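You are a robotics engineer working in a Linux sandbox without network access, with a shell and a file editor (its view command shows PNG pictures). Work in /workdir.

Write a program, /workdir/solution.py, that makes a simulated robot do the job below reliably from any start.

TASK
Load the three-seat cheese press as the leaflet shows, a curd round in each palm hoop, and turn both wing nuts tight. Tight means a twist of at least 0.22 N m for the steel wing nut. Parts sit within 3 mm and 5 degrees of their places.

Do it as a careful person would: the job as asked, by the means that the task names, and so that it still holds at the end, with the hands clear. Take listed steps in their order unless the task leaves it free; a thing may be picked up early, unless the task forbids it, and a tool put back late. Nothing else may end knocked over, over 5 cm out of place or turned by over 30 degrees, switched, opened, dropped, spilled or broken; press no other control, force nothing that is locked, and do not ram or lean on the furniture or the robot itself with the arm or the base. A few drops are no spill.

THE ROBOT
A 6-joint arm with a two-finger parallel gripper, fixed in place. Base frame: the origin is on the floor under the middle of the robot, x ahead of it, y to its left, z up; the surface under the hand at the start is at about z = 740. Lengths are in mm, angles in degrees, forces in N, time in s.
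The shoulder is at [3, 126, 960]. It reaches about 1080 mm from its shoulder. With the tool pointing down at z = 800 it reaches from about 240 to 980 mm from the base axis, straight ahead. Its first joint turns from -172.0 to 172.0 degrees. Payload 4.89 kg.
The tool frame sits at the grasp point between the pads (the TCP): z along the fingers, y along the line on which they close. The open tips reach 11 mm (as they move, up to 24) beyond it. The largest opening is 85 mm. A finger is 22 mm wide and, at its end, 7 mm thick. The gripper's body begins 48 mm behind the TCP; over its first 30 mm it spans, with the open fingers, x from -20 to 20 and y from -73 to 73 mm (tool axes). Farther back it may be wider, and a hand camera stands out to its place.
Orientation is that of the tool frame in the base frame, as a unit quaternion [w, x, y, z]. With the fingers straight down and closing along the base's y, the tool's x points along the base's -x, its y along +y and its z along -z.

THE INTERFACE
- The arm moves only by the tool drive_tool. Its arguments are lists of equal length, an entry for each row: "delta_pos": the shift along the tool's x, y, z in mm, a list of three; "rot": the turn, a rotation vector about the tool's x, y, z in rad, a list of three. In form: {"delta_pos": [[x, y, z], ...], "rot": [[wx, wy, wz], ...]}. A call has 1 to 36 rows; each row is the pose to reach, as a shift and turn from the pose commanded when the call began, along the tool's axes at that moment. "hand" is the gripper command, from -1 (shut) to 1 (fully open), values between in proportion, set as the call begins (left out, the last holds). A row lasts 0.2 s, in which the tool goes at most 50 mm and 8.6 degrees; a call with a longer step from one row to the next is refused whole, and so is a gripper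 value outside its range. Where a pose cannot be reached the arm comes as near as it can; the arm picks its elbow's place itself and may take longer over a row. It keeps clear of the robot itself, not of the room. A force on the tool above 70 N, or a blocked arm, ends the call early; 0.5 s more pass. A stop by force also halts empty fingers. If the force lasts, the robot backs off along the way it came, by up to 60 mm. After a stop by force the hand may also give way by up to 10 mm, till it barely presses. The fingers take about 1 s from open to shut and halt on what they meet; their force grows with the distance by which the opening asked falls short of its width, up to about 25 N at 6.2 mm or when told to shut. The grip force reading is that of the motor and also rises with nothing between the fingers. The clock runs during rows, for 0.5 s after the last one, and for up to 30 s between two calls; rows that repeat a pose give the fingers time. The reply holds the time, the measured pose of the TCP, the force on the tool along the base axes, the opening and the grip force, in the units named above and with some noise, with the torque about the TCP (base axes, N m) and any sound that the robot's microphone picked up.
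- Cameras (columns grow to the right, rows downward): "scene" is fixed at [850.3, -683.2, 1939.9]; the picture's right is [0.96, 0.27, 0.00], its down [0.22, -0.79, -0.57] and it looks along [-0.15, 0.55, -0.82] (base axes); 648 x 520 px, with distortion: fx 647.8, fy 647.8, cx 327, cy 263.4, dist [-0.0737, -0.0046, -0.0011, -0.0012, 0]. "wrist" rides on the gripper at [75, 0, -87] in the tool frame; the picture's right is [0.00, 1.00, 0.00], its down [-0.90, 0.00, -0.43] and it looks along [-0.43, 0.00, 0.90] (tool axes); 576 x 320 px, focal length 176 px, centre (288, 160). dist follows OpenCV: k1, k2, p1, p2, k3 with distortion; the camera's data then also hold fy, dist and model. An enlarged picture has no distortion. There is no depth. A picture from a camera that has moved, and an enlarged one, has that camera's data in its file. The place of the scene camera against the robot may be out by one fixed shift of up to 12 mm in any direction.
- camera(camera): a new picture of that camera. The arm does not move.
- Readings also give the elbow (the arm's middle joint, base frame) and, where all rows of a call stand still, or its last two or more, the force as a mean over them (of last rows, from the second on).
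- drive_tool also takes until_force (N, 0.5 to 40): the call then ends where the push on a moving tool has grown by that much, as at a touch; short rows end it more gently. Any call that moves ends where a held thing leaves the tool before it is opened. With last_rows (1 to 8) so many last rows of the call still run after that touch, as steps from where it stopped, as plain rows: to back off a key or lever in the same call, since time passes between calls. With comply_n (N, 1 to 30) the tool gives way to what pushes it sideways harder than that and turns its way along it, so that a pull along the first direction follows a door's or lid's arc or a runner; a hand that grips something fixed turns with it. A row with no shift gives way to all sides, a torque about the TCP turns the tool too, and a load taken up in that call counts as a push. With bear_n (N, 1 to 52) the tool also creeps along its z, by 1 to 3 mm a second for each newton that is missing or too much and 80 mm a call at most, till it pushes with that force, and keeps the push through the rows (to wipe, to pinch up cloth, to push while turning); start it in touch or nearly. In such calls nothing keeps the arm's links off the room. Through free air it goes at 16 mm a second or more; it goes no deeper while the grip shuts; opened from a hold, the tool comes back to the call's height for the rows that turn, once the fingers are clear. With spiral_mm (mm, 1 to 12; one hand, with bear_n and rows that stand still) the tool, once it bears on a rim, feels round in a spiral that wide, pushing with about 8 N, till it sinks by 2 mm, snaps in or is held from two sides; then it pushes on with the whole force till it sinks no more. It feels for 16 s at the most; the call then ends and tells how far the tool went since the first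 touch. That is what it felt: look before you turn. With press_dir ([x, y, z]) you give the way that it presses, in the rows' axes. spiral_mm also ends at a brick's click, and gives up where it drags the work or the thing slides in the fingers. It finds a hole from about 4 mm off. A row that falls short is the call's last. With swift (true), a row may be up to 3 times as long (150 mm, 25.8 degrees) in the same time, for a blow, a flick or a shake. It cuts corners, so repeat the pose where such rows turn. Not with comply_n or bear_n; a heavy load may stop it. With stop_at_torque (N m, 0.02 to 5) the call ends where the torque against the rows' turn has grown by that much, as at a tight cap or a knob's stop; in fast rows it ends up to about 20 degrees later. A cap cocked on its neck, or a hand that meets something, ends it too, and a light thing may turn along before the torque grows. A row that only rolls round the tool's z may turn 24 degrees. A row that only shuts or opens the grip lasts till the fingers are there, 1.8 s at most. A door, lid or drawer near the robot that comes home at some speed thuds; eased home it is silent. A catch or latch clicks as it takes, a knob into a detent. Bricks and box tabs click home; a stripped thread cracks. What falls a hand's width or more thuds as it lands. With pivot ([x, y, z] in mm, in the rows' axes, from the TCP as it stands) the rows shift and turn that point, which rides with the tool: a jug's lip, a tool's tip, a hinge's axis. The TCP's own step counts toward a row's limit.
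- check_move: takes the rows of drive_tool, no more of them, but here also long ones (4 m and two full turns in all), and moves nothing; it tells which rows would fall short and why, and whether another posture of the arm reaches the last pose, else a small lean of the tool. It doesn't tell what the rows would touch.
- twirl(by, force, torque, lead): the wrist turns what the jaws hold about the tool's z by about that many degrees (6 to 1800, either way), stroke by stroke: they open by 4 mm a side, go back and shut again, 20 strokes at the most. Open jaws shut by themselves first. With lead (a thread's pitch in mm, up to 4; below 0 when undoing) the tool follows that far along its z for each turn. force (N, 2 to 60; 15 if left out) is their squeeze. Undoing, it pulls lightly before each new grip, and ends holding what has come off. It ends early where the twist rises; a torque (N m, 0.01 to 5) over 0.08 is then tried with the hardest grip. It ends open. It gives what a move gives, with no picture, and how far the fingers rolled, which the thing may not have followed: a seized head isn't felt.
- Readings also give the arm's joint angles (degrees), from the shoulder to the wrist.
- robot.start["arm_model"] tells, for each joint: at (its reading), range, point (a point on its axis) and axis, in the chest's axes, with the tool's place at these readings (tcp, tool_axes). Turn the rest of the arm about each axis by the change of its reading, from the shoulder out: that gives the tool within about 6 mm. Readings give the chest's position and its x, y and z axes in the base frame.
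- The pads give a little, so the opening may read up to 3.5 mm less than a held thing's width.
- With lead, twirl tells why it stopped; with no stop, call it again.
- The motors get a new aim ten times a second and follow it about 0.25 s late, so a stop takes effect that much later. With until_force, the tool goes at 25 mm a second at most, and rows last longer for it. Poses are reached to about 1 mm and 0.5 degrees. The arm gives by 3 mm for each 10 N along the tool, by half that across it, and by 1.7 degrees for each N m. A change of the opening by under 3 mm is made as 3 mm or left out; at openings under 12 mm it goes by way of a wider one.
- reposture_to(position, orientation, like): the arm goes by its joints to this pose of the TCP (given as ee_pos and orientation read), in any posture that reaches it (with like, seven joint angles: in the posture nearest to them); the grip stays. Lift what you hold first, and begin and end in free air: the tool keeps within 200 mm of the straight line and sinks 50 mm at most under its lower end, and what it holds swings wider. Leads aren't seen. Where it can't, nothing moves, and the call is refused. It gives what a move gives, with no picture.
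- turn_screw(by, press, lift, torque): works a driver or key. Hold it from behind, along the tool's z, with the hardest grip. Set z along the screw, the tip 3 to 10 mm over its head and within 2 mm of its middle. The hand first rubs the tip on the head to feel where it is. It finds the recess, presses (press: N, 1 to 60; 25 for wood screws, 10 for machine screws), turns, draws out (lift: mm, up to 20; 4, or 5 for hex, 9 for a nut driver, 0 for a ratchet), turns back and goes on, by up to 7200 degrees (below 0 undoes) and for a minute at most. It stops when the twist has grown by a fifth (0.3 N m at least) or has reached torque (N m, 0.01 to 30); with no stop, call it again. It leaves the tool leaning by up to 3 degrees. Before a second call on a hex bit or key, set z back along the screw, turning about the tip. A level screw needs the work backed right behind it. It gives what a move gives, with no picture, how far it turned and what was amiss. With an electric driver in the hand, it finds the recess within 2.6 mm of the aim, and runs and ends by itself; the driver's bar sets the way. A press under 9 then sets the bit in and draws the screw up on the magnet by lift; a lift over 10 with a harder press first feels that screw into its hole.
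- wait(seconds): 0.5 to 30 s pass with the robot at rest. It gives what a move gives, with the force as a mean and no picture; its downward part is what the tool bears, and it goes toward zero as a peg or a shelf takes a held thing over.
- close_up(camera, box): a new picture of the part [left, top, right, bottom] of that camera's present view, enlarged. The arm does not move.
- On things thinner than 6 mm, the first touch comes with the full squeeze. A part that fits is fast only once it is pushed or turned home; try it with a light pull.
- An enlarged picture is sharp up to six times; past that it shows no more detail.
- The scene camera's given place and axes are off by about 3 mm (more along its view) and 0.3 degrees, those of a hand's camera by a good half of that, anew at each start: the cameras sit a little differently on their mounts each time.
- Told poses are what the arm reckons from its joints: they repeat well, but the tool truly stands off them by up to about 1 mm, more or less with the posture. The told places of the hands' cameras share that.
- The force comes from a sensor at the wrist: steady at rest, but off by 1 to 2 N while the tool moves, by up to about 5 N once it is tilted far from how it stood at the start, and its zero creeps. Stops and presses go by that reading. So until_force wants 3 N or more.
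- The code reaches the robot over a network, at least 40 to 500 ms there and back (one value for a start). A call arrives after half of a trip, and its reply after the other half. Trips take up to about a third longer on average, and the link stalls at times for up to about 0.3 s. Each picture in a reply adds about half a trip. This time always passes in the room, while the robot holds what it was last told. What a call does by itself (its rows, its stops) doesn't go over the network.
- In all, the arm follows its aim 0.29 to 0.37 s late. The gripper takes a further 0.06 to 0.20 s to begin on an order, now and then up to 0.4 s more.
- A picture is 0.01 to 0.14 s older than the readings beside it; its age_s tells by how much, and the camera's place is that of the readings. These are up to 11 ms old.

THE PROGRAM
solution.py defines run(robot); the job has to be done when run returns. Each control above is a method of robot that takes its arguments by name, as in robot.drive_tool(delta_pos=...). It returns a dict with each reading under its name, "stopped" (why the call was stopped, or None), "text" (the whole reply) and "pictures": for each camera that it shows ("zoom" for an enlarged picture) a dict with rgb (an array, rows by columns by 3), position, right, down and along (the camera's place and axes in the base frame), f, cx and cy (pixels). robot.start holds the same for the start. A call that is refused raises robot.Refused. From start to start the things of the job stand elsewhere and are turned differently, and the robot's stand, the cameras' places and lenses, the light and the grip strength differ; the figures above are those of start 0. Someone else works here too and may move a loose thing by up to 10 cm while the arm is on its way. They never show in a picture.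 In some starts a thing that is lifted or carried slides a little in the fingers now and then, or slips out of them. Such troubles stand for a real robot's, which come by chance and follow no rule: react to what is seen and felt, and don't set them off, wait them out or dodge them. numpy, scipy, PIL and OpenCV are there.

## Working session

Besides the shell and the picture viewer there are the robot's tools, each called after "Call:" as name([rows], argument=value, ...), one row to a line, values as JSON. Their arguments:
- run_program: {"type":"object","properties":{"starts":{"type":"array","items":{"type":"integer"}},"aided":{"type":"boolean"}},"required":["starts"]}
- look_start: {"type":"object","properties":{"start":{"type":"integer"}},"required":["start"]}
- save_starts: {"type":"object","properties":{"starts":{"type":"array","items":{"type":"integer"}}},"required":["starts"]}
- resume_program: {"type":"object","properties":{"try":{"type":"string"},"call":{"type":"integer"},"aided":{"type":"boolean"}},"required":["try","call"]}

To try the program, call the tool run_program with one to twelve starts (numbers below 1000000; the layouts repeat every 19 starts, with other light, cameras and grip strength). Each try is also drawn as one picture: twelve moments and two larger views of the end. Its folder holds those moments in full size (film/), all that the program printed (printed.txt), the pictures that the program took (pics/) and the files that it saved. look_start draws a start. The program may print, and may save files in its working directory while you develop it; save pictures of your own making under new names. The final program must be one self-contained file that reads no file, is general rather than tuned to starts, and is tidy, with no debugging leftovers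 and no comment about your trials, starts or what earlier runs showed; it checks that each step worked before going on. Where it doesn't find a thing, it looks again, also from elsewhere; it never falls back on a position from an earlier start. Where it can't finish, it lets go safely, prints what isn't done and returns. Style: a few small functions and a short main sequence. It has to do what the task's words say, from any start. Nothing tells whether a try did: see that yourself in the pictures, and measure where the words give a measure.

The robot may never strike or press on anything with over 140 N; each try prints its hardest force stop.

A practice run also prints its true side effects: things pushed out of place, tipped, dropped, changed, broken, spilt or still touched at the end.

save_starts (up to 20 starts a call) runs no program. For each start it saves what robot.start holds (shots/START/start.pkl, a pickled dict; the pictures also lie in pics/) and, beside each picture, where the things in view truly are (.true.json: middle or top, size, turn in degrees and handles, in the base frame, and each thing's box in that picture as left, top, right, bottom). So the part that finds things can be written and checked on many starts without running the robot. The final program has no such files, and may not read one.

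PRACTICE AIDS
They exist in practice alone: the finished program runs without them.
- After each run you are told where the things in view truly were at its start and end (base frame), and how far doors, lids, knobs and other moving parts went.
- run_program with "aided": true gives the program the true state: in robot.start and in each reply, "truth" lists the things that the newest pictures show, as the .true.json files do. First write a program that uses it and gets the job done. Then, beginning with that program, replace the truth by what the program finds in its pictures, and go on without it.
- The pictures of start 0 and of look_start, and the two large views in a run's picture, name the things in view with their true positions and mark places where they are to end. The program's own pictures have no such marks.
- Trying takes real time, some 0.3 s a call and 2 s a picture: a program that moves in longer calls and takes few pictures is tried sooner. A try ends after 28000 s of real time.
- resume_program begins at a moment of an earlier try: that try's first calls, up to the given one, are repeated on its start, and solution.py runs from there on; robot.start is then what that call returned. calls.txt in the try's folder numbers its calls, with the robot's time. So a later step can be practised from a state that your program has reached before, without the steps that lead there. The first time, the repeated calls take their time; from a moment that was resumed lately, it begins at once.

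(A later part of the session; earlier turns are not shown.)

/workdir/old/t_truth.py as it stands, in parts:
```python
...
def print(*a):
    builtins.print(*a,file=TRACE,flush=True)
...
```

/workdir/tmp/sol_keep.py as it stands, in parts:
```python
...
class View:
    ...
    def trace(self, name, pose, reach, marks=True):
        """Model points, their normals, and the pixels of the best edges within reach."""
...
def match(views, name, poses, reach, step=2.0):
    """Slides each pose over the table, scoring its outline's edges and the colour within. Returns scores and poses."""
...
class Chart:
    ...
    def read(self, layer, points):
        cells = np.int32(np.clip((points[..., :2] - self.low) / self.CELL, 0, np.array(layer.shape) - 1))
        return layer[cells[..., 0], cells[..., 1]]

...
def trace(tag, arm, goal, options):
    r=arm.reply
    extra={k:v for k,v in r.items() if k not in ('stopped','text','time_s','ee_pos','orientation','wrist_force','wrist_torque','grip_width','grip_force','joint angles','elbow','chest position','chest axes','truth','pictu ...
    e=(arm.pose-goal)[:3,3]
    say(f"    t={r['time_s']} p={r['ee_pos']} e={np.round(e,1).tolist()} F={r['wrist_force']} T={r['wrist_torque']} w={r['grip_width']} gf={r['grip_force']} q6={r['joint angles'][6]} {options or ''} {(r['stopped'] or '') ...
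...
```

Call:
run_program(starts=[4,8,9,10,11,12,13,14,15,16,17,18], aided=true)

```text
start 4: the program ran to its end; ended at 1061 s after 452 calls; force stops 0; side effects: none; picture: runs/029_start4/film.png
truly, at the start (base frame, mm): three-seat press bed middle [502.0, 292.0, 805.0], turned -46.0 degrees; plaited palm hoop middle [830.0, 208.0, 762.0], turned -114.0 degrees; fresh curd round middle [340.0, 438.0, 761.0], turned -2.0 degrees; beech follower middle [681.0, -55.0, 758.0], turned 120.0 degrees; plaited palm hoop middle [959.0, 121.0, 762.0], turned -18.0 degrees; fresh curd round middle [141.0, 614.0, 755.0], turned 162.0 degrees; beech follower middle [675.0, 157.0, 758.0], turned -28.0 degrees; plaited palm hoop middle [480.0, 69.0, 762.0], turned 105.0 degrees; fresh curd round middle [384.0, 237.0, 755.0], turned 162.0 degrees; beech follower middle [621.0, 66.0, 758.0], turned 166.0 degrees; dark press beam middle [578.0, 397.0, 750.0], turned -50.0 degrees; brass collar middle [277.0, 613.0, 746.0], turned 158.0 degrees; brass collar middle [252.0, 670.0, 746.0], turned 158.0 degrees; steel wing nut middle [365.0, 534.0, 747.0], turned -47.0 degrees; steel wing nut middle [343.0, 669.0, 747.0], turned 172.0 degrees; white draining board middle [264.0, 447.0, 745.0], turned -50.0 degrees
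truly, at the end (base frame, mm): three-seat press bed middle [503.0, 292.0, 805.0], turned -47.0 degrees; plaited palm hoop middle [503.0, 291.0, 783.0], turned -165.0 degrees; beech follower middle [448.0, 350.0, 809.0], turned 88.0 degrees; plaited palm hoop middle [448.0, 350.0, 783.0], turned -65.0 degrees; beech follower middle [503.0, 291.0, 809.0], turned -75.0 degrees; plaited palm hoop middle [558.0, 234.0, 783.0], turned 58.0 degrees; beech follower middle [558.0, 234.0, 809.0], turned 134.0 degrees; dark press beam middle [504.0, 292.0, 837.0], turned -46.0 degrees; brass collar middle [593.0, 198.0, 853.0], turned 51.0 degrees; steel wing nut middle [593.0, 197.0, 871.0], turned 178.0 degrees; press leaflet middle [736.0, 549.0, 873.0], turned -40.0 degrees
The press is loaded and both nuts are tight.

start 8: the program ran to its end; ended at 1103 s after 497 calls; force stops 0; side effects: none; picture: runs/029_start8/film.png
truly, at the start (base frame, mm): three-seat press bed middle [235.0, 518.0, 805.0], turned 0.0 degrees; plaited palm hoop middle [556.0, 459.0, 762.0], turned 5.0 degrees; fresh curd round middle [20.0, 572.0, 755.0], turned 79.0 degrees; beech follower middle [539.0, 581.0, 758.0], turned -93.0 degrees; plaited palm hoop middle [333.0, 681.0, 762.0], turned -96.0 degrees; fresh curd round middle [12.0, 267.0, 755.0], turned 66.0 degrees; beech follower middle [768.0, 600.0, 758.0], turned -99.0 degrees; plaited palm hoop middle [663.0, 617.0, 762.0], turned 82.0 degrees; fresh curd round middle [46.0, 788.0, 755.0], turned -17.0 degrees; beech follower middle [738.0, 493.0, 758.0], turned -19.0 degrees; dark press beam middle [250.0, 605.0, 750.0], turned 0.0 degrees; brass collar middle [98.0, 324.0, 746.0], turned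 127.0 degrees; brass collar middle [344.0, 414.0, 746.0], turned -33.0 degrees; steel wing nut middle [-212.0, 363.0, 747.0], turned 173.0 degrees; steel wing nut middle [12.0, 391.0, 747.0], turned -175.0 degrees
truly, at the end (base frame, mm): three-seat press bed middle [235.0, 520.0, 805.0], turned 0.0 degrees; plaited palm hoop middle [234.0, 521.0, 783.0], turned -24.0 degrees; fresh curd round middle [156.0, 520.0, 776.0], turned 4.0 degrees; beech follower middle [155.0, 521.0, 809.0], turned -123.0 degrees; plaited palm hoop middle [155.0, 520.0, 783.0], turned -154.0 degrees; beech follower middle [314.0, 521.0, 809.0], turned -130.0 degrees; plaited palm hoop middle [314.0, 521.0, 783.0], turned 52.0 degrees; beech follower middle [234.0, 520.0, 809.0], turned -49.0 degrees; dark press beam middle [235.0, 521.0, 837.0], turned 0.0 degrees; brass collar middle [365.0, 520.0, 853.0], turned 36.0 degrees; brass collar middle [105.0, 521.0, 853.0], turned -78.0 degrees; steel wing nut middle [365.0, 520.0, 871.0], turned -99.0 degrees; steel wing nut middle [105.0, 520.0, 871.0], turned -42.0 degrees; white draining board middle [-50.0, 485.0, 745.0], turned 0.0 degrees; press leaflet middle [312.0, 846.0, 873.0], turned -6.0 degrees
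Trying again: the fingers met something beside a beam
The press is loaded and both nuts are tight.

start 9: the program ran to its end; ended at 1124 s after 473 calls; force stops 0; side effects: none; picture: runs/029_start9/film.png
truly, at the start (base frame, mm): three-seat press bed middle [629.0, 30.0, 805.0], turned 37.0 degrees; plaited palm hoop middle [520.0, 147.0, 762.0], turned -114.0 degrees; fresh curd round middle [433.0, 365.0, 762.0], turned -89.0 degrees; beech follower middle [888.0, 91.0, 758.0], turned 169.0 degrees; plaited palm hoop middle [1034.0, 25.0, 762.0], turned 157.0 degrees; fresh curd round middle [417.0, 195.0, 755.0], turned 96.0 degrees; beech follower middle [1040.0, -110.0, 758.0], turned 26.0 degrees; plaited palm hoop middle [790.0, -209.0, 762.0], turned -26.0 degrees; fresh curd round middle [439.0, 480.0, 755.0], turned -44.0 degrees; beech follower middle [816.0, 32.0, 758.0], turned -57.0 degrees; dark press beam middle [761.0, 293.0, 750.0], turned -37.0 degrees; brass collar middle [666.0, 564.0, 746.0], turned -41.0 degrees; brass collar middle [275.0, 342.0, 746.0], turned -116.0 degrees; steel wing nut middle [594.0, 493.0, 747.0], turned 69.0 degrees; steel wing nut middle [374.0, 265.0, 747.0], turned 156.0 degrees
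truly, at the end (base frame, mm): three-seat press bed middle [626.0, 29.0, 805.0], turned 36.0 degrees; plaited palm hoop middle [561.0, -18.0, 783.0], turned -78.0 degrees; beech follower middle [627.0, 29.0, 809.0], turned -155.0 degrees; plaited palm hoop middle [691.0, 77.0, 783.0], turned -151.0 degrees; beech follower middle [692.0, 77.0, 809.0], turned 94.0 degrees; plaited palm hoop middle [626.0, 29.0, 783.0], turned 27.0 degrees; beech follower middle [561.0, -18.0, 809.0], turned -6.0 degrees; dark press beam middle [627.0, 29.0, 837.0], turned 36.0 degrees; brass collar middle [731.0, 106.0, 853.0], turned -35.0 degrees; brass collar middle [521.0, -48.0, 853.0], turned -125.0 degrees; steel wing nut middle [731.0, 106.0, 871.0], turned 149.0 degrees; steel wing nut middle [521.0, -48.0, 871.0], turned -93.0 degrees; white draining board middle [541.0, 316.0, 745.0], turned -31.0 degrees
The press is loaded and both nuts are tight.

start 10: the program ran to its end; ended at 994 s after 441 calls; force stops 0; side effects: none; picture: runs/029_start10/film.png
truly, at the start (base frame, mm): three-seat press bed middle [456.0, 153.0, 805.0], turned -130.0 degrees; plaited palm hoop middle [957.0, 122.0, 762.0], turned -115.0 degrees; fresh curd round middle [259.0, 282.0, 755.0], turned 78.0 degrees; beech follower middle [687.0, -69.0, 758.0], turned -76.0 degrees; plaited palm hoop middle [859.0, -220.0, 762.0], turned -28.0 degrees; fresh curd round middle [401.0, 284.0, 762.0], turned -67.0 degrees; beech follower middle [615.0, 56.0, 758.0], turned -118.0 degrees; plaited palm hoop middle [1016.0, 4.0, 762.0], turned -67.0 degrees; fresh curd round middle [227.0, 458.0, 755.0], turned 136.0 degrees; beech follower middle [882.0, -69.0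, 758.0], turned 129.0 degrees; dark press beam middle [730.0, 174.0, 750.0], turned -50.0 degrees; brass collar middle [702.0, 296.0, 746.0], turned -62.0 degrees; brass collar middle [526.0, 381.0, 746.0], turned 11.0 degrees; steel wing nut middle [428.0, 533.0, 747.0], turned 21.0 degrees; steel wing nut middle [486.0, 433.0, 747.0], turned 125.0 degrees; press leaflet middle [751.0, 479.0, 873.0], turned -43.0 degrees
truly, at the end (base frame, mm): three-seat press bed middle [458.0, 155.0, 805.0], turned -130.0 degrees; plaited palm hoop middle [459.0, 155.0, 783.0], turned -66.0 degrees; beech follower middle [459.0, 155.0, 809.0], turned -12.0 degrees; plaited palm hoop middle [406.0, 93.0, 783.0], turned 43.0 degrees; beech follower middle [405.0, 93.0, 809.0], turned -69.0 degrees; plaited palm hoop middle [510.0, 216.0, 783.0], turned -16.0 degrees; beech follower middle [511.0, 216.0, 809.0], turned -168.0 degrees; dark press beam middle [458.0, 155.0, 837.0], turned -130.0 degrees; brass collar middle [542.0, 254.0, 853.0], turned -28.0 degrees; brass collar middle [374.0, 55.0, 853.0], turned 29.0 degrees; steel wing nut middle [374.0, 56.0, 871.0], turned 173.0 degrees; steel wing nut middle [542.0, 254.0, 871.0], turned 150.0 degrees; white draining board middle [378.0, 378.0, 745.0], turned -45.0 degrees
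The press is loaded and both nuts are tight.

start 11: the program ran to its end; ended at 1221 s after 532 calls; force stops 0; side effects: none; picture: runs/029_start11/film.png
truly, at the start (base frame, mm): three-seat press bed middle [574.0, 90.0, 805.0], turned -179.0 degrees; plaited palm hoop middle [902.0, 94.0, 762.0], turned 21.0 degrees; fresh curd round middle [590.0, 509.0, 755.0], turned 84.0 degrees; beech follower middle [991.0, 212.0, 758.0], turned -103.0 degrees; plaited palm hoop middle [845.0, -169.0, 762.0], turned -23.0 degrees; fresh curd round middle [320.0, 624.0, 755.0], turned 145.0 degrees; beech follower middle [781.0, -44.0, 758.0], turned -101.0 degrees; plaited palm hoop middle [1059.0, 92.0, 762.0], turned 83.0 degrees; fresh curd round middle [370.0, 198.0, 755.0], turned 154.0 degrees; beech follower middle [912.0, -86.0, 758.0], turned 126.0 degrees; dark press beam middle [732.0, 250.0, 750.0], turned -47.0 degrees; brass collar middle [329.0, 376.0, 746.0], turned 160.0 degrees; brass collar middle [486.0, 557.0, 746.0], turned -67.0 degrees; steel wing nut middle [438.0, 596.0, 747.0], turned 88.0 degrees; steel wing nut middle [253.0, 451.0, 747.0], turned -15.0 degrees; white draining board middle [414.0, 414.0, 745.0], turned -45.0 degrees
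truly, at the end (base frame, mm): three-seat press bed middle [574.0, 91.0, 805.0], turned -179.0 degrees; plaited palm hoop middle [493.0, 90.0, 783.0], turned 22.0 degrees; beech follower middle [653.0, 93.0, 809.0], turned -84.0 degrees; plaited palm hoop middle [573.0, 91.0, 783.0], turned -6.0 degrees; beech follower middle [494.0, 90.0, 809.0], turned -85.0 degrees; plaited palm hoop middle [654.0, 93.0, 783.0], turned 83.0 degrees; beech follower middle [574.0, 91.0, 809.0], turned 147.0 degrees; dark press beam middle [574.0, 92.0, 837.0], turned 1.0 degrees; brass collar middle [444.0, 88.0, 853.0], turned 131.0 degrees; brass collar middle [704.0, 94.0, 853.0], turned -110.0 degrees; steel wing nut middle [444.0, 89.0, 871.0], turned 142.0 degrees; steel wing nut middle [703.0, 94.0, 871.0], turned 86.0 degrees; press leaflet middle [850.0, 502.0, 873.0], turned -44.0 degrees
Trying again: a part has slipped
Trying again: a part has slipped
Trying again: a part has slipped
The press is loaded and both nuts are tight.

start 12: the program ran to its end; ended at 1147 s after 490 calls; force stops 0; side effects: none; picture: runs/029_start12/film.png
truly, at the start (base frame, mm): three-seat press bed middle [493.0, 169.0, 805.0], turned 134.0 degrees; plaited palm hoop middle [681.0, 182.0, 762.0], turned -49.0 degrees; fresh curd round middle [228.0, 557.0, 755.0], turned 12.0 degrees; beech follower middle [699.0, -217.0, 758.0], turned -91.0 degrees; plaited palm hoop middle [923.0, -160.0, 762.0], turned 128.0 degrees; fresh curd round middle [376.0, 581.0, 755.0], turned 109.0 degrees; beech follower middle [837.0, 172.0, 758.0], turned 8.0 degrees; plaited palm hoop middle [947.0, -13.0, 762.0], turned 127.0 degrees; fresh curd round middle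 [216.0, 269.0, 755.0], turned 36.0 degrees; beech follower middle [710.0, 56.0, 758.0], turned -60.0 degrees; dark press beam middle [552.0, 440.0, 750.0], turned -47.0 degrees; brass collar middle [669.0, 282.0, 746.0], turned 111.0 degrees; brass collar middle [507.0, 386.0, 746.0], turned -53.0 degrees; steel wing nut middle [592.0, 252.0, 747.0], turned -161.0 degrees; steel wing nut middle [411.0, 480.0, 747.0], turned 151.0 degrees
truly, at the end (base frame, mm): three-seat press bed middle [492.0, 172.0, 805.0], turned 133.0 degrees; plaited palm hoop middle [547.0, 114.0, 783.0], turned -110.0 degrees; beech follower middle [437.0, 229.0, 809.0], turned -107.0 degrees; plaited palm hoop middle [492.0, 171.0, 783.0], turned 115.0 degrees; beech follower middle [493.0, 172.0, 809.0], turned -39.0 degrees; plaited palm hoop middle [437.0, 230.0, 783.0], turned 110.0 degrees; fresh curd round middle [439.0, 230.0, 776.0], turned -35.0 degrees; beech follower middle [547.0, 114.0, 809.0], turned -91.0 degrees; dark press beam middle [492.0, 171.0, 837.0], turned -46.0 degrees; brass collar middle [581.0, 77.0, 853.0], turned 50.0 degrees; brass collar middle [403.0, 265.0, 853.0], turned -129.0 degrees; steel wing nut middle [581.0, 77.0, 871.0], turned -66.0 degrees; steel wing nut middle [403.0, 266.0, 871.0], turned 37.0 degrees; white draining board middle [343.0, 414.0, 745.0], turned -45.0 degrees; press leaflet middle [744.0, 521.0, 873.0], turned -41.0 degrees
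The press is loaded and both nuts are tight.

start 13: the program ran to its end; ended at 938 s after 428 calls; force stops 0; side effects: none; picture: runs/029_start13/film.png
truly, at the start (base frame, mm): three-seat press bed middle [414.0, -222.0, 805.0], turned 2.0 degrees; plaited palm hoop middle [542.0, -460.0, 762.0], turned -16.0 degrees; fresh curd round middle [389.0, 72.0, 755.0], turned -178.0 degrees; beech follower middle [434.0, -642.0, 758.0], turned 157.0 degrees; plaited palm hoop middle [412.0, -399.0, 762.0], turned -54.0 degrees; fresh curd round middle [670.0, -48.0, 755.0], turned 73.0 degrees; beech follower middle [636.0, -585.0, 758.0], turned -7.0 degrees; plaited palm hoop middle [676.0, -321.0, 762.0], turned -179.0 degrees; fresh curd round middle [559.0, 61.0, 765.0], turned 2.0 degrees; beech follower middle [696.0, -498.0, 758.0], turned 146.0 degrees; dark press beam middle [602.0, -170.0, 750.0], turned -89.0 degrees; brass collar middle [712.0, 123.0, 746.0], turned -96.0 degrees; brass collar middle [547.0, -101.0, 746.0], turned 90.0 degrees; steel wing nut middle [666.0, 258.0, 747.0], turned 17.0 degrees; steel wing nut middle [610.0, 184.0, 747.0], turned 13.0 degrees
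truly, at the end (base frame, mm): three-seat press bed middle [414.0, -222.0, 805.0], turned 2.0 degrees; plaited palm hoop middle [415.0, -221.0, 783.0], turned 33.0 degrees; beech follower middle [414.0, -221.0, 809.0], turned -139.0 degrees; plaited palm hoop middle [334.0, -226.0, 783.0], turned 8.0 degrees; beech follower middle [493.0, -218.0, 809.0], turned 41.0 degrees; plaited palm hoop middle [494.0, -219.0, 783.0], turned -144.0 degrees; beech follower middle [333.0, -226.0, 809.0], turned -167.0 degrees; dark press beam middle [414.0, -222.0, 837.0], turned -178.0 degrees; brass collar middle [545.0, -216.0, 853.0], turned -94.0 degrees; brass collar middle [285.0, -226.0, 853.0], turned -58.0 degrees; steel wing nut middle [544.0, -217.0, 871.0], turned 122.0 degrees; steel wing nut middle [284.0, -227.0, 871.0], turned 60.0 degrees; white draining board middle [522.0, 55.0, 745.0], turned -91.0 degrees
The press is loaded and both nuts are tight.

start 14: the program ran to its end; ended at 1027 s after 455 calls; force stops 0; side effects: none; picture: runs/029_start14/film.png
truly, at the start (base frame, mm): three-seat press bed middle [647.0, 148.0, 805.0], turned -45.0 degrees; plaited palm hoop middle [480.0, 84.0, 762.0], turned -120.0 degrees; fresh curd round middle [639.0, 478.0, 755.0], turned 113.0 degrees; beech follower middle [550.0, 9.0, 758.0], turned 0.0 degrees; plaited palm hoop middle [972.0, 63.0, 762.0], turned 112.0 degrees; fresh curd round middle [405.0, 556.0, 755.0], turned 124.0 degrees; beech follower middle [799.0, -172.0, 758.0], turned 15.0 degrees; plaited palm hoop middle [1020.0, -110.0, 762.0], turned 50.0 degrees; fresh curd round middle [304.0, 465.0, 755.0], turned 57.0 degrees; beech follower middle [612.0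, -93.0, 758.0], turned -146.0 degrees; dark press beam middle [726.0, 209.0, 750.0], turned -49.0 degrees; brass collar middle [593.0, 411.0, 746.0], turned -160.0 degrees; brass collar middle [519.0, 477.0, 746.0], turned -125.0 degrees; steel wing nut middle [690.0, 365.0, 747.0], turned -52.0 degrees; steel wing nut middle [389.0, 253.0, 747.0], turned 174.0 degrees
truly, at the end (base frame, mm): three-seat press bed middle [649.0, 151.0, 805.0], turned -44.0 degrees; plaited palm hoop middle [706.0, 95.0, 783.0], turned -166.0 degrees; beech follower middle [706.0, 95.0, 809.0], turned -29.0 degrees; plaited palm hoop middle [648.0, 150.0, 783.0], turned 71.0 degrees; beech follower middle [591.0, 205.0, 809.0], turned 2.0 degrees; plaited palm hoop middle [591.0, 206.0, 783.0], turned 5.0 degrees; beech follower middle [649.0, 150.0, 809.0], turned -161.0 degrees; dark press beam middle [649.0, 151.0, 837.0], turned -44.0 degrees; brass collar middle [741.0, 60.0, 853.0], turned 139.0 degrees; brass collar middle [556.0, 242.0, 853.0], turned 160.0 degrees; steel wing nut middle [742.0, 60.0, 871.0], turned 172.0 degrees; steel wing nut middle [556.0, 242.0, 871.0], turned -60.0 degrees; press leaflet middle [904.0, 354.0, 873.0], turned -47.0 degrees
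The press is loaded and both nuts are tight.

start 15: the program ran to its end; ended at 1067 s after 503 calls; force stops 0; side effects: none; picture: runs/029_start15/film.png
truly, at the start (base frame, mm): three-seat press bed middle [558.0, 299.0, 805.0], turned -44.0 degrees; plaited palm hoop middle [701.0, -89.0, 762.0], turned 124.0 degrees; fresh curd round middle [355.0, 432.0, 765.0], turned 65.0 degrees; beech follower middle [773.0, 179.0, 758.0], turned -128.0 degrees; plaited palm hoop middle [567.0, 112.0, 762.0], turned 81.0 degrees; fresh curd round middle [348.0, 721.0, 755.0], turned -170.0 degrees; beech follower middle [827.0, 120.0, 758.0], turned -58.0 degrees; plaited palm hoop middle [631.0, 20.0, 762.0], turned 42.0 degrees; fresh curd round middle [431.0, 213.0, 755.0], turned 26.0 degrees; beech follower middle [965.0, 260.0, 758.0], turned 138.0 degrees; dark press beam middle [628.0, 363.0, 750.0], turned -46.0 degrees; brass collar middle [469.0, 646.0, 746.0], turned -15.0 degrees; brass collar middle [615.0, 480.0, 746.0], turned 18.0 degrees; steel wing nut middle [523.0, 527.0, 747.0], turned 69.0 degrees; steel wing nut middle [378.0, 278.0, 747.0], turned 65.0 degrees; white draining board middle [294.0, 484.0, 745.0], turned -48.0 degrees
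truly, at the end (base frame, mm): three-seat press bed middle [559.0, 300.0, 805.0], turned -44.0 degrees; plaited palm hoop middle [502.0, 355.0, 783.0], turned 121.0 degrees; beech follower middle [617.0, 245.0, 809.0], turned -172.0 degrees; plaited palm hoop middle [617.0, 244.0, 783.0], turned 39.0 degrees; beech follower middle [560.0, 299.0, 809.0], turned -102.0 degrees; plaited palm hoop middle [560.0, 300.0, 783.0], turned 16.0 degrees; beech follower middle [501.0, 356.0, 809.0], turned 79.0 degrees; dark press beam middle [559.0, 300.0, 837.0], turned -44.0 degrees; brass collar middle [466.0, 391.0, 853.0], turned -104.0 degrees; brass collar middle [652.0, 210.0, 853.0], turned -57.0 degrees; steel wing nut middle [466.0, 391.0, 871.0], turned 72.0 degrees; steel wing nut middle [652.0, 210.0, 871.0], turned -135.0 degrees; press leaflet middle [817.0, 515.0, 873.0], turned -37.0 degrees
Trying again: the fingers missed a hoop
The press is loaded and both nuts are tight.

start 16: the program ran to its end; ended at 1108 s after 476 calls; force stops 0; side effects: none; picture: runs/029_start16/film.png
truly, at the start (base frame, mm): three-seat press bed middle [368.0, -383.0, 805.0], turned 0.0 degrees; plaited palm hoop middle [499.0, -211.0, 762.0], turned 177.0 degrees; fresh curd round middle [363.0, -214.0, 755.0], turned 166.0 degrees; beech follower middle [554.0, -509.0, 758.0], turned 152.0 degrees; plaited palm hoop middle [443.0, -581.0, 762.0], turned -158.0 degrees; fresh curd round middle [594.0, 95.0, 755.0], turned -38.0 degrees; beech follower middle [418.0, -724.0, 758.0], turned 158.0 degrees; plaited palm hoop middle [571.0, -775.0, 762.0], turned -120.0 degrees; fresh curd round middle [656.0, -84.0, 755.0], turned 149.0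 degrees; beech follower middle [695.0, -707.0, 758.0], turned -110.0 degrees; dark press beam middle [605.0, -300.0, 750.0], turned -90.0 degrees; brass collar middle [726.0, -36.0, 746.0], turned 119.0 degrees; brass collar middle [469.0, 153.0, 746.0], turned -175.0 degrees; steel wing nut middle [663.0, -199.0, 747.0], turned -122.0 degrees; steel wing nut middle [291.0, -37.0, 747.0], turned -146.0 degrees; press leaflet middle [867.0, -298.0, 873.0], turned -80.0 degrees
truly, at the end (base frame, mm): three-seat press bed middle [368.0, -382.0, 805.0], turned 0.0 degrees; plaited palm hoop middle [288.0, -381.0, 783.0], turned -139.0 degrees; fresh curd round middle [289.0, -381.0, 776.0], turned -136.0 degrees; beech follower middle [288.0, -380.0, 809.0], turned -149.0 degrees; plaited palm hoop middle [367.0, -382.0, 783.0], turned -98.0 degrees; beech follower middle [368.0, -382.0, 809.0], turned -127.0 degrees; plaited palm hoop middle [448.0, -382.0, 783.0], turned -62.0 degrees; beech follower middle [448.0, -383.0, 809.0], turned -47.0 degrees; dark press beam middle [367.0, -381.0, 837.0], turned 0.0 degrees; brass collar middle [237.0, -381.0, 853.0], turned 123.0 degrees; brass collar middle [498.0, -382.0, 853.0], turned -175.0 degrees; steel wing nut middle [238.0, -382.0, 871.0], turned -121.0 degrees; steel wing nut middle [498.0, -383.0, 871.0], turned -76.0 degrees
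Trying again: a part has slipped
The press is loaded and both nuts are tight.

start 17: the program ran to its end; ended at 1166 s after 557 calls; force stops 0; side effects: none; picture: runs/029_start17/film.png
truly, at the start (base frame, mm): three-seat press bed middle [503.0, -201.0, 805.0], turned -96.0 degrees; plaited palm hoop middle [539.0, -413.0, 762.0], turned -97.0 degrees; fresh curd round middle [387.0, 128.0, 755.0], turned 97.0 degrees; beech follower middle [307.0, -341.0, 758.0], turned 59.0 degrees; plaited palm hoop middle [655.0, -537.0, 762.0], turned -93.0 degrees; fresh curd round middle [603.0, 0.0, 755.0], turned 91.0 degrees; beech follower middle [256.0, -468.0, 758.0], turned 167.0 degrees; plaited palm hoop middle [447.0, -549.0, 762.0], turned -29.0 degrees; fresh curd round middle [437.0, 291.0, 755.0], turned -136.0 degrees; beech follower middle [349.0, -195.0, 758.0], turned 17.0 degrees; dark press beam middle [653.0, -239.0, 750.0], turned 100.0 degrees; brass collar middle [603.0, 73.0, 746.0], turned 2.0 degrees; brass collar middle [618.0, 130.0, 746.0], turned 135.0 degrees; steel wing nut middle [694.0, 45.0, 747.0], turned -98.0 degrees; steel wing nut middle [653.0, 226.0, 747.0], turned -39.0 degrees
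truly, at the end (base frame, mm): three-seat press bed middle [504.0, -200.0, 805.0], turned -95.0 degrees; plaited palm hoop middle [497.0, -280.0, 783.0], turned -158.0 degrees; beech follower middle [504.0, -201.0, 809.0], turned 38.0 degrees; plaited palm hoop middle [512.0, -121.0, 783.0], turned -125.0 degrees; beech follower middle [512.0, -121.0, 809.0], turned 162.0 degrees; plaited palm hoop middle [504.0, -201.0, 783.0], turned -49.0 degrees; beech follower middle [498.0, -281.0, 809.0], turned -18.0 degrees; dark press beam middle [505.0, -201.0, 837.0], turned 85.0 degrees; brass collar middle [493.0, -330.0, 853.0], turned -123.0 degrees; brass collar middle [517.0, -70.0, 853.0], turned 39.0 degrees; steel wing nut middle [492.0, -330.0, 871.0], turned 33.0 degrees; steel wing nut middle [516.0, -71.0, 871.0], turned -48.0 degrees; press leaflet middle [858.0, -274.0, 873.0], turned -81.0 degrees
Trying again: the fingers missed a curd
Trying again: a part has slipped
The press is loaded and both nuts are tight.

start 18: the program ran to its end; ended at 1077 s after 496 calls; force stops 0; side effects: none; picture: runs/029_start18/film.png
truly, at the start (base frame, mm): three-seat press bed middle [250.0, 437.0, 805.0], turned 19.0 degrees; plaited palm hoop middle [348.0, 697.0, 762.0], turned -14.0 degrees; fresh curd round middle [-6.0, 324.0, 755.0], turned -152.0 degrees; beech follower middle [520.0, 517.0, 758.0], turned -1.0 degrees; plaited palm hoop middle [598.0, 650.0, 762.0], turned 2.0 degrees; fresh curd round middle [2.0, 579.0, 755.0], turned 119.0 degrees; beech follower middle [498.0, 642.0, 758.0], turned 124.0 degrees; plaited palm hoop middle [564.0, 343.0, 762.0], turned -142.0 degrees; fresh curd round middle [-228.0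, 671.0, 755.0], turned -99.0 degrees; beech follower middle [614.0, 524.0, 758.0], turned 169.0 degrees; dark press beam middle [224.0, 602.0, 750.0], turned 1.0 degrees; brass collar middle [-244.0, 473.0, 746.0], turned -102.0 degrees; brass collar middle [57.0, 695.0, 746.0], turned -117.0 degrees; steel wing nut middle [-96.0, 296.0, 747.0], turned -22.0 degrees; steel wing nut middle [-109.0, 617.0, 747.0], turned 12.0 degrees
truly, at the end (base frame, mm): three-seat press bed middle [249.0, 438.0, 805.0], turned 18.0 degrees; plaited palm hoop middle [174.0, 413.0, 783.0], turned -56.0 degrees; beech follower middle [173.0, 413.0, 809.0], turned -13.0 degrees; plaited palm hoop middle [325.0, 463.0, 783.0], turned -9.0 degrees; beech follower middle [250.0, 438.0, 809.0], turned 98.0 degrees; plaited palm hoop middle [249.0, 438.0, 783.0], turned -137.0 degrees; beech follower middle [326.0, 462.0, 809.0], turned 157.0 degrees; dark press beam middle [250.0, 439.0, 837.0], turned 19.0 degrees; brass collar middle [372.0, 479.0, 852.0], turned 170.0 degrees; brass collar middle [127.0, 397.0, 853.0], turned -174.0 degrees; steel wing nut middle [373.0, 479.0, 871.0], turned 7.0 degrees; steel wing nut middle [126.0, 397.0, 871.0], turned -25.0 degrees; white draining board middle [-100.0, 485.0, 745.0], turned 0.0 degrees
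Trying again: the fingers missed a collar
The press is loaded and both nuts are tight.
```

```bash
cd /workdir && cat > stats.py <<'E'
import sys,re,glob,collections,numpy as np
D=collections.defaultdict(list)
for pat in sys.argv[1:]:
  for d in sorted(glob.glob(f'runs/{pat}_start*')):
    s=d.split('start')[1]
    try: L=open(d+'/trace.txt').read().split('\n')
    except: continue
    for l in L:
        l=l.strip()
        m=re.match(r'(found|look|shows|held|seated) (\w+) (-?[\d.]+)',l)
        if m: D[m[1]+' '+m[2]].append((float(m[3]),s))
        m=re.match(r'bed (-?[\d.]+)',l)
        if m: D['bed'].append((float(m[1]),s))
        m=re.match(r'skim touched (-?[\d.]+)',l)
        if m: D['skim'].append((float(m[1]),s))
        m=re.match(r'placed (\w+) high (-?[\d.]+)',l)
        if m: D['placed '+m[1]].append((-float(m[2]),s))
        m=re.match(r'twists (\S+) (\S+)',l)
        if m: D['twist'].append((round(float(m[2])-float(m[1]),2),s))
        m=re.match(r'grasp (\w+) .* room (-?\d+)',l)
        if m: D['room '+m[1]].append((float(m[2]),s))
        m=re.match(r'travel cost (\d+)',l)
        if m: D['travel'].append((-float(m[1]),s))
for k in sorted(D):
    v=sorted(D[k]); print(f'{k:16s} n={len(v):3d} med={v[len(v)//2][0]} max={v[-1][0]} low:',' '.join(f'{a}({s})' for a,s in v[:6]))
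E
python stats.py 029; grep -c . runs/029_start*/trace.txt | head -1; for s in 8 15 17 18; do echo == $s; grep -v "^    pic" runs/029_start$s/trace.txt | grep -B7 -A8 MISHAP | grep -v travel | sed -e 's/T=\[[^]]*\]//; s/  */ /g' | cut -c1-170 | head -34; done
```

```text
bed              n=173 med=0.82 max=0.91 low: 0.61(11) 0.62(4) 0.68(12) 0.69(11) 0.69(8) 0.7(10)
found beam       n= 12 med=0.81 max=0.85 low: 0.79(14) 0.79(16) 0.8(12) 0.8(15) 0.81(13) 0.81(18)
found bed        n= 12 med=0.8 max=0.85 low: 0.7(16) 0.71(14) 0.71(15) 0.77(13) 0.78(8) 0.8(10)
found board      n= 12 med=0.88 max=0.93 low: 0.76(9) 0.77(13) 0.82(10) 0.82(4) 0.84(17) 0.87(14)
found collar     n= 27 med=0.78 max=0.82 low: 0.62(18) 0.75(11) 0.75(15) 0.75(15) 0.75(16) 0.76(12)
found curd       n= 37 med=0.88 max=0.95 low: 0.56(15) 0.61(4) 0.63(9) 0.64(13) 0.66(10) 0.83(8)
found follower   n= 37 med=0.8 max=0.84 low: 0.71(18) 0.74(13) 0.74(13) 0.74(16) 0.74(18) 0.76(11)
found hoop       n= 37 med=0.75 max=0.79 low: 0.69(15) 0.69(18) 0.71(13) 0.71(13) 0.71(15) 0.71(15)
found nut        n= 26 med=0.65 max=0.75 low: 0.45(4) 0.48(11) 0.55(16) 0.55(18) 0.58(11) 0.59(12)
held collar      n= 24 med=0.87 max=0.89 low: 0.83(18) 0.84(13) 0.84(9) 0.85(10) 0.85(10) 0.85(9)
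held curd        n= 36 med=0.96 max=0.98 low: 0.9(18) 0.9(9) 0.92(8) 0.93(12) 0.93(15) 0.94(10)
held follower    n= 36 med=0.84 max=0.89 low: 0.7(8) 0.78(15) 0.78(8) 0.79(12) 0.79(15) 0.79(18)
held hoop        n= 36 med=0.69 max=0.8 low: 0.62(12) 0.62(4) 0.63(4) 0.63(8) 0.64(13) 0.64(13)
look beam        n= 16 med=0.77 max=0.79 low: 0.73(4) 0.74(12) 0.74(13) 0.75(15) 0.75(16) 0.77(11)
look collar      n= 31 med=0.79 max=0.86 low: 0.04(18) 0.06(17) 0.24(16) 0.58(18) 0.76(18) 0.77(16)
look curd        n= 42 med=0.99 max=1.01 low: 0.06(17) 0.79(4) 0.8(10) 0.8(9) 0.83(15) 0.87(13)
look follower    n= 43 med=0.87 max=0.9 low: 0.04(11) 0.83(15) 0.83(18) 0.83(18) 0.86(12) 0.86(13)
look hoop        n= 47 med=0.69 max=0.8 low: 0.06(15) 0.63(13) 0.63(13) 0.64(12) 0.64(8) 0.65(13)
look nut         n= 57 med=0.72 max=0.94 low: 0.25(11) 0.27(11) 0.54(11) 0.56(13) 0.56(15) 0.57(12)
placed beam      n= 12 med=0.1 max=0.5 low: -3.5(17) -0.2(4) -0.1(16) -0.1(9) -0.0(11) 0.0(12)
placed collar    n= 24 med=1.0 max=2.8 low: 0.0(18) 0.4(11) 0.4(18) 0.6(11) 0.6(17) 0.7(8)
placed curd      n= 36 med=-0.3 max=0.7 low: -0.9(10) -0.8(13) -0.7(14) -0.7(15) -0.7(17) -0.7(4)
placed follower  n= 36 med=0.7 max=1.5 low: -0.7(11) -0.4(9) -0.3(9) -0.2(11) 0.0(9) 0.2(11)
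placed hoop      n= 36 med=0.3 max=2.9 low: -2.0(4) -0.9(4) -0.5(18) -0.4(16) -0.3(14) -0.2(18)
placed nut       n= 24 med=-0.1 max=0.6 low: -2.0(17) -1.9(14) -1.7(9) -1.6(12) -1.1(11) -1.1(12)
room beam        n= 30 med=26.0 max=56.0 low: -1.0(8) 0.0(8) 0.0(8) 0.0(8) 6.0(15) 6.0(15)
room collar      n= 59 med=28.0 max=64.0 low: 11.0(17) 11.0(17) 11.0(18) 11.0(18) 11.0(18) 11.0(8)
room curd        n= 83 med=34.0 max=58.0 low: 10.0(8) 11.0(4) 11.0(8) 12.0(13) 12.0(4) 15.0(8)
room follower    n= 85 med=55.0 max=55.0 low: 11.0(4) 13.0(15) 13.0(15) 16.0(15) 16.0(17) 16.0(17)
room hoop        n= 93 med=44.0 max=46.0 low: 11.0(4) 11.0(4) 14.0(17) 14.0(17) 18.0(14) 21.0(16)
room nut         n=112 med=35.0 max=63.0 low: 4.0(11) 4.0(11) 7.0(14) 7.0(14) 9.0(14) 9.0(14)
seated beam      n= 12 med=0.65 max=0.68 low: 0.58(13) 0.6(14) 0.61(17) 0.62(15) 0.63(4) 0.64(10)
seated collar    n= 24 med=0.82 max=0.86 low: 0.69(8) 0.72(8) 0.76(13) 0.76(4) 0.79(18) 0.8(15)
seated curd      n= 36 med=0.99 max=1.0 low: 0.98(10) 0.98(16) 0.98(16) 0.98(16) 0.98(17) 0.99(10)
seated follower  n= 36 med=0.76 max=0.8 low: 0.68(13) 0.69(12) 0.72(17) 0.72(18) 0.73(4) 0.73(4)
seated hoop      n= 36 med=0.63 max=0.73 low: 0.6(16) 0.6(16) 0.6(8) 0.61(12) 0.61(13) 0.61(13)
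seated nut       n=236 med=0.77 max=0.88 low: 0.64(17) 0.64(8) 0.65(14) 0.65(17) 0.66(11) 0.66(16)
shows collar     n= 24 med=0.67 max=0.85 low: 0.0(4) 0.05(15) 0.07(17) 0.17(12) 0.51(17) 0.54(8)
shows follower   n= 12 med=0.59 max=0.67 low: 0.56(10) 0.56(4) 0.57(14) 0.58(8) 0.59(11) 0.59(12)
shows hoop       n= 72 med=0.68 max=0.76 low: 0.61(15) 0.61(18) 0.61(4) 0.61(8) 0.62(15) 0.62(17)
shows seat       n= 36 med=0.6 max=0.71 low: 0.52(16) 0.54(4) 0.55(10) 0.55(12) 0.55(4) 0.56(12)
shows stud       n= 24 med=0.58 max=0.83 low: 0.35(13) 0.38(10) 0.46(15) 0.46(9) 0.47(14) 0.48(18)
skim             n= 29 med=-1.7 max=-0.2 low: -3.8(4) -3.2(4) -3.1(4) -2.5(13) -2.2(13) -2.1(11)
travel           n=922 med=-0.0 max=-0.0 low: -24.0(10) -24.0(12) -24.0(13) -24.0(13) -24.0(13) -24.0(13)
twist            n= 24 med=0.53 max=0.86 low: 0.46(10) 0.46(13) 0.46(16) 0.46(4) 0.47(13) 0.47(9)
runs/029_start10/trace.txt:694
== 8
 t=359.0 p=[249.7, 605.5, 944.7] e=[0.7, 0.4, -0.3] F=[0.2, -1.1, -0.4] w=41.6 gf=0.1 q6=60.6 {'hand': -0.05882352941176472} 
 look beam 0.77 [249.9 605.1 740. ] tilt 0 moved 0.9 ERR [-0.1 0.1 -0. ] ttilt 0 dyaw 0
 grasp beam [254. 605. 768.] merit -9.1 room 0 slant 20 roll -52 opening 40
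 t=362.3 p=[253.7, 605.2, 813.4] e=[0.2, 0.1, 0.0] F=[-0.7, 0.5, 0.1] w=41.6 gf=0.0 q6=51.9 {'hand': -0.05882352941176472} 
 t=365.8 p=[253.5, 606.1, 781.9] e=[-0.0, 1.0, 13.5] F=[-0.5, 0.8, 0.0] w=41.1 gf=0.1 q6=51.9 {'until_force': 4.0} stopped in row 14: the force on the tool changed by as 
 MISHAP the fingers met something beside a beam
 t=367.4 p=[253.1, 605.1, 783.2] e=[0.0, 0.0, 0.0] F=[-0.7, 1.9, 2.3] w=57.6 gf=0.0 q6=51.9 57.1 
 t=369.2 p=[253.1, 604.8, 944.8] e=[0.0, -0.3, -0.2] F=[-0.9, 0.3, -0.8] w=57.2 gf=0.0 q6=51.9 
 grasp beam [254. 605. 768.] merit -10.5 room 0 slant 20 roll 128 opening 40
 t=377.0 p=[249.7, 604.8, 944.7] e=[-0.2, -0.3, -0.3] F=[-0.3, -1.0, -0.1] w=40.5 gf=0.1 q6=-119.4 {'hand': -0.05882352941176472} 
 look beam 0.77 [249.4 605.1 740. ] tilt 0 moved 0.5 ERR [-0.6 0.1 -0. ] ttilt 0 dyaw 0
 grasp beam [253. 605. 768.] merit -11.1 room 0 slant 20 roll 128 opening 40
== 15
 t=58.4 p=[564.3, 112.5, 944.7] e=[-1.2, 0.5, -0.3] F=[0.7, -0.7, 0.3] w=75.2 gf=0.2 q6=-2.4 {'hand': 0.7647058823529411} 
 look hoop 0.65 [567.3 112. 740. ] tilt 0 moved 1.7 ERR [0.3 0. 0. ] ttilt 0 dyaw 
 grasp hoop [567. 112. 782.] merit 10.0 room 33 slant 0 roll 2 opening 75
 t=61.1 p=[566.9, 111.4, 826.7] e=[-0.4, -0.6, 0.1] F=[0.3, -1.1, 0.3] w=75.2 gf=0.1 q6=-2.5 {'hand': 0.7647058823529411} 
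 t=65.6 p=[567.6, 112.2, 781.3] e=[0.3, 0.2, -0.3] F=[-0.2, -0.4, 0.8] w=75.2 gf=0.0 q6=-2.4 {'until_force': 4.0} 
 t=67.8 p=[567.6, 112.2, 781.4] e=[0.0, 0.0, 0.0] F=[-0.2, -0.4, 1.0] w=0.0 gf=18.3 q6=-2.4 
 MISHAP the fingers missed a hoop
 t=69.3 p=[567.6, 112.2, 781.4] e=[0.0, 0.0, 0.0] F=[0.0, -0.6, 1.3] w=16.1 gf=0.0 q6=-2.4 16.0 
 t=71.0 p=[566.9, 112.1, 945.2] e=[-0.7, -0.1, 0.2] F=[0.0, -1.3, -0.6] w=16.1 gf=0.0 q6=-2.4 
 grasp hoop [567. 112. 782.] merit 9.8 room 28 slant 0 roll -13 opening 75
 t=74.6 p=[568.0, 112.3, 944.8] e=[0.7, 0.3, -0.2] F=[-0.2, -1.1, 0.5] w=75.2 gf=0.1 q6=12.5 {'hand': 0.7647058823529411} 
 look hoop 0.06 [601.8 151.4 769.6] tilt 90 moved 52.4 ERR [102.6 16.5 7.6] ttilt 0 dyaw 
 search hoop [567. 112. 740.]
== 17
 t=193.0 p=[387.7, 127.9, 824.6] e=[0.2, 0.3, 0.1] F=[0.2, 0.3, -0.7] w=65.5 gf=0.0 q6=-0.9 {'hand': 0.5529411764705883} 
 t=197.3 p=[387.8, 127.5, 779.4] e=[0.3, -0.1, -0.1] F=[-0.8, 0.9, 0.2] w=65.5 gf=0.1 q6=-1.0 {'until_force': 4.0} 
 t=198.8 p=[387.8, 127.5, 779.4] e=[0.0, 0.0, 0.0] F=[-0.9, 1.0, -0.2] w=54.5 gf=0.0 q6=-1.0 54 
 t=200.0 p=[387.8, 127.5, 779.4] e=[0.0, 0.0, 0.0] F=[-0.9, 1.3, 0.0] w=47.6 gf=0.1 q6=-1.0 47.679591836734694 
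 t=201.3 p=[387.8, 127.5, 779.4] e=[0.0, 0.0, 0.0] F=[-0.9, 0.8, 0.0] w=54.5 gf=0.0 q6=-1.0 54 
 t=202.6 p=[387.8, 127.5, 779.4] e=[0.0, 0.0, 0.0] F=[-0.9, 1.0, 0.0] w=47.6 gf=0.0 q6=-1.0 47.38480725623583 
 MISHAP the fingers missed a curd
 t=204.1 p=[387.8, 127.5, 779.4] e=[0.0, 0.0, 0.0] F=[-0.9, 1.0, 0.0] w=63.7 gf=0.0 q6=-1.0 63.6 
 t=205.8 p=[387.8, 127.6, 945.0] e=[0.0, 0.1, 0.0] F=[-0.5, 1.0, -0.3] w=63.7 gf=0.1 q6=-1.0 
 grasp curd [387. 128. 779.] merit 9.8 room 37 slant 0 roll -14 opening 66
 t=208.4 p=[388.1, 127.6, 944.7] e=[0.6, -0.0, -0.3] F=[-1.0, 0.6, -0.6] w=66.5 gf=0.0 q6=13.7 {'hand': 0.5529411764705883} 
 look curd 0.06 [419.4 118.6 765. ] tilt 90 moved 33.1 ERR [ 96.4 -21.8 10. ] ttilt 0 dyaw 
 search curd [387. 128. 740.]
--
 grasp collar [603. 73. 767.] merit 9.9 room 17 slant 0 roll -9 opening 42
 t=413.0 p=[603.7, 72.7, 812.6] e=[0.3, 0.1, 0.5] F=[0.1, 0.2, -0.9] w=42.1 gf=0.0 q6=8.4 {'hand': -0.0117647058823529} 
 t=417.1 p=[604.0, 72.7, 766.8] e=[0.6, 0.1, -0.3] F=[-0.2, -0.5, -0.2] w=42.1 gf=0.1 q6=8.5 {'until_force': 4.0} 
 t=418.8 p=[604.0, 72.7, 766.8] e=[0.0, 0.0, 0.0] F=[-0.3, -0.2, -0.1] w=26.0 gf=45.4 q6=8.5 
 t=423.2 p=[613.4, -261.3, 796.4] e=[25.7, 79.0, -111.7] F=[-0.5, 0.8, -0.6] w=0.0 gf=34.6 q6=42.7 stopped in row 16: the held thing left the tool; the commanded pose is 
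 MISHAP a part has slipped
 t=426.2 p=[613.4, -261.2, 796.4] e=[0.0, 0.0, 0.0] F=[-0.6, 1.0, -0.6] w=16.1 gf=0.1 q6=42.6 16.0 
 t=427.7 p=[613.3, -261.2, 944.8] e=[-0.1, 0.0, -0.2] F=[0.1, 0.2, -0.8] w=16.1 gf=0.1 q6=42.6 
 grasp collar [ 613. -260. 797.] merit 9.8 room 32 slant 0 roll 2 opening 42
 t=431.9 p=[613.4, -261.2, 945.0] e=[0.1, -0.7, 0.0] F=[-0.2, 0.2, -0.3] w=42.1 gf=0.1 q6=-2.0 {'hand': -0.0117647058823529} 
 look collar 0.06 [ 596.1 -235.9 752.9] tilt 90 moved 30.0 ERR [-36.9 -37.8 6.9] ttilt 0 dyaw 
 search collar [ 613. -260. 770.]
== 18
 t=389.2 p=[-244.9, 471.2, 944.6] e=[-0.9, -1.9, -0.4] F=[-0.3, -0.4, -0.1] w=42.0 gf=0.0 q6=18.9 {'hand': -0.0117647058823529} 
 look collar 0.78 [-244. 473.5 740. ] tilt 0 moved 0.4 ERR [-0. 0.5 0. ] ttilt 0 dyaw 
 grasp collar [-244. 473. 767.] merit 9.8 room 11 slant 0 roll -19 opening 42
 t=392.0 p=[-244.8, 473.7, 812.4] e=[-0.8, 0.2, 0.3] F=[-0.4, -0.3, 0.6] w=42.0 gf=0.1 q6=18.8 {'hand': -0.0117647058823529} 
 t=396.0 p=[-243.4, 474.0, 767.3] e=[0.6, 0.5, 0.2] F=[-0.3, -0.3, 0.4] w=42.0 gf=0.0 q6=19.2 {'until_force': 4.0} 
 t=397.7 p=[-243.2, 474.1, 766.4] e=[0.0, 0.0, 0.0] F=[-0.3, -0.3, 0.3] w=0.0 gf=23.9 q6=19.2 
 MISHAP the fingers missed a collar
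 t=399.1 p=[-243.2, 474.1, 766.4] e=[0.0, 0.0, 0.0] F=[-0.3, -0.5, 0.2] w=16.1 gf=0.1 q6=19.2 16.0 
 t=400.8 p=[-242.8, 472.7, 946.0] e=[0.4, -1.4, 1.0] F=[-0.2, -0.4, -0.3] w=16.1 gf=0.0 q6=19.2 
 grasp collar [-244. 473. 767.] merit 9.6 room 11 slant 0 roll 26 opening 42
 t=404.1 p=[-244.2, 473.7, 944.5] e=[-0.2, 0.2, -0.5] F=[-0.3, -0.2, 0.5] w=42.0 gf=0.2 q6=-26.4 {'hand': -0.0117647058823529} 
 look collar 0.04 [-222. 473.5 755.1] tilt 97 moved 22.0 ERR [ 10.6 -83.6 8.4] ttilt 0 dyaw 
 search collar [-244. 473. 740.]
```

```bash
cd /workdir && grep -v "^    pic" runs/029_start8/trace.txt | grep -A34 "MISHAP" | tail -27 | grep -v travel | sed -e 's/T=\[[^]]*\]//; s/  */ /g' | cut -c1-170; grep " bed " runs/029_start8/trace.txt | cut -c1-100 | sed -n 8,12p; for s in 17 13 4; do echo == $s; grep -v "^    " runs/029_start$s/trace.txt | grep -B3 -A3 "placed beam high 3\|shows stud 0.3\|shows collar 0.[01]" | grep -v travel| sed -e 's/  */ /g' | cut -c1-130; done
```

```text
 t=380.1 p=[252.4, 605.5, 813.2] e=[-0.6, 0.4, -0.2] F=[-1.0, 0.3, -0.1] w=40.5 gf=0.0 q6=-127.8 {'hand': -0.05882352941176472} 
 t=384.7 p=[253.4, 605.8, 768.1] e=[0.4, 0.7, -0.3] F=[-0.7, 0.6, 0.2] w=40.5 gf=0.1 q6=-127.8 {'until_force': 4.0} 
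 t=386.3 p=[253.4, 605.7, 768.1] e=[0.0, 0.0, 0.0] F=[-1.0, -0.2, 0.2] w=31.9 gf=19.7 q6=-127.8 
 aside [249. 636. 740.] tilt 0 merit 135
 t=388.7 p=[253.5, 635.3, 788.7] e=[0.1, -0.4, 0.6] F=[-0.6, 0.0, -1.3] w=31.9 gf=19.9 q6=-126.5 
 t=391.5 p=[253.2, 635.9, 768.4] e=[-0.2, 0.2, 4.3] F=[-1.0, 0.0, 0.4] w=31.9 gf=19.6 q6=-126.4 {'until_force': 4.0} stopped in row 11: the force on the tool changed by a
 t=393.1 p=[253.2, 636.0, 768.4] e=[0.0, 0.0, 0.0] F=[-0.7, 0.2, 0.4] w=48.4 gf=0.0 q6=-126.4 47.9 
 t=394.8 p=[253.4, 636.9, 945.4] e=[0.2, 0.9, 0.4] F=[-0.5, 0.1, -0.5] w=48.4 gf=0.2 q6=-126.2 
 grasp beam [249. 636. 768.] merit 8.9 room 17 slant 0 roll 118 opening 48
 t=397.0 p=[248.9, 635.8, 944.6] e=[-0.2, -0.2, -0.4] F=[0.2, -0.9, -0.6] w=48.4 gf=0.0 q6=-118.2 {'hand': 0.12941176470588234} 
 look beam 0.77 [249.1 636.3 740. ] tilt 0 moved 0.3 ERR [-0.9 0.3 0. ] ttilt 0 dyaw 0
 grasp beam [249. 636. 768.] merit 9.0 room 17 slant 0 roll 118 opening 48
 t=399.7 p=[248.9, 635.7, 812.5] e=[-0.2, -0.6, -0.6] F=[0.2, -0.8, 0.2] w=48.4 gf=0.0 q6=-118.1 {'hand': 0.12941176470588234} 
 t=404.3 p=[249.3, 636.0, 768.3] e=[0.2, -0.3, 0.2] F=[-0.2, -0.5, 0.1] w=48.4 gf=0.1 q6=-118.4 {'until_force': 4.0} 
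 t=406.1 p=[249.3, 636.1, 768.3] e=[0.0, 0.0, 0.0] F=[0.0, -0.3, 0.2] w=31.9 gf=20.1 q6=-118.4 
 t=409.2 p=[234.5, 617.4, 909.6] e=[-0.8, -0.5, -0.0] F=[0.3, -0.8, -1.9] w=31.9 gf=19.6 q6=-117.4 
 shows follower 0.58
 t=411.1 p=[235.5, 518.4, 909.9] e=[0.9, 0.5, 0.3] F=[-0.3, -0.1, -1.8] w=31.9 gf=19.9 q6=-122.7 
 t=416.4 p=[234.9, 517.9, 855.2] e=[0.3, 0.0, 2.9] F=[0.2, -1.1, 0.2] w=31.9 gf=19.9 q6=-122.4 {'until_force': 4.0} stopped in row 23: the force on the tool changed by as
 placed beam high -0.1
 t=417.8 p=[234.8, 517.9, 855.3] e=[0.0, 0.0, 0.0] F=[0.0, -0.9, 0.2] w=48.4 gf=0.0 q6=-122.2 47.9 
 t=419.1 p=[234.9, 517.7, 945.3] e=[0.1, -0.2, 0.3] F=[-0.1, -0.9, -0.5] w=48.4 gf=0.0 q6=-122.2 
  bed 0.81 [-0. -0.] -0.01 ERR [-0.8  0.1  0. ] ttilt 0 dyaw 0
  bed 0.8 [ 0.3 -0.1] -0.05 ERR [-0.6 -0.1  0. ] ttilt 0 dyaw 0
  bed 0.83 [ 0.2 -0. ] 0.06 ERR [-0.4 -0.1  0. ] ttilt 0 dyaw 0
  bed 0.74 [ 0.  -0.3] -0.16 ERR [-0.4  0.6  0. ] ttilt 0 dyaw 0
  bed 0.69 [ 0.2 -0.2] 0.01 ERR [-0.2  0.4  0. ] ttilt 0 dyaw 0
== 17
 shows follower 0.62
 placed beam high 3.5
 bed 0.82 [0.9 0.4] -0.02 ERR [0.3 0.3 0. ] ttilt 0 dyaw 0
 seated beam 0.61 [1. 0.7] 0.0 free [ 1. 1. -1.8] 0.4 ERR [0.3 1. 0. ] ttilt 0 dyaw 0
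 grasp collar [604. 73. 767.] merit 8.6 room 16 slant 0 roll -9 opening 42
--
 grasp nut [632. 208. 780.] merit 9.9 room 63 slant 0 roll -7 opening 20.5
 shows collar 0.07
 bed 0.91 [-0.3 -1.1] -0.06 ERR [ 0.3 -0.2 0. ] ttilt 0 dyaw 0
== 13
 grasp collar [ 547. -101. 767.] merit 10.0 room 18 slant 0 roll -3 opening 42
 shows stud 0.35
 bed 0.85 [ 0.5 -0.2] 0.18 ERR [ 0. -0.3 0. ] ttilt 0 dyaw 1
== 4
 grasp nut [287. 674. 780.] merit 9.4 room 63 slant 0 roll -70 opening 20.5
 shows collar 0.0
 bed 0.88 [-0.4 -0.6] -0.04 ERR [-0. 0.7 0. ] ttilt 0 dyaw 0
```

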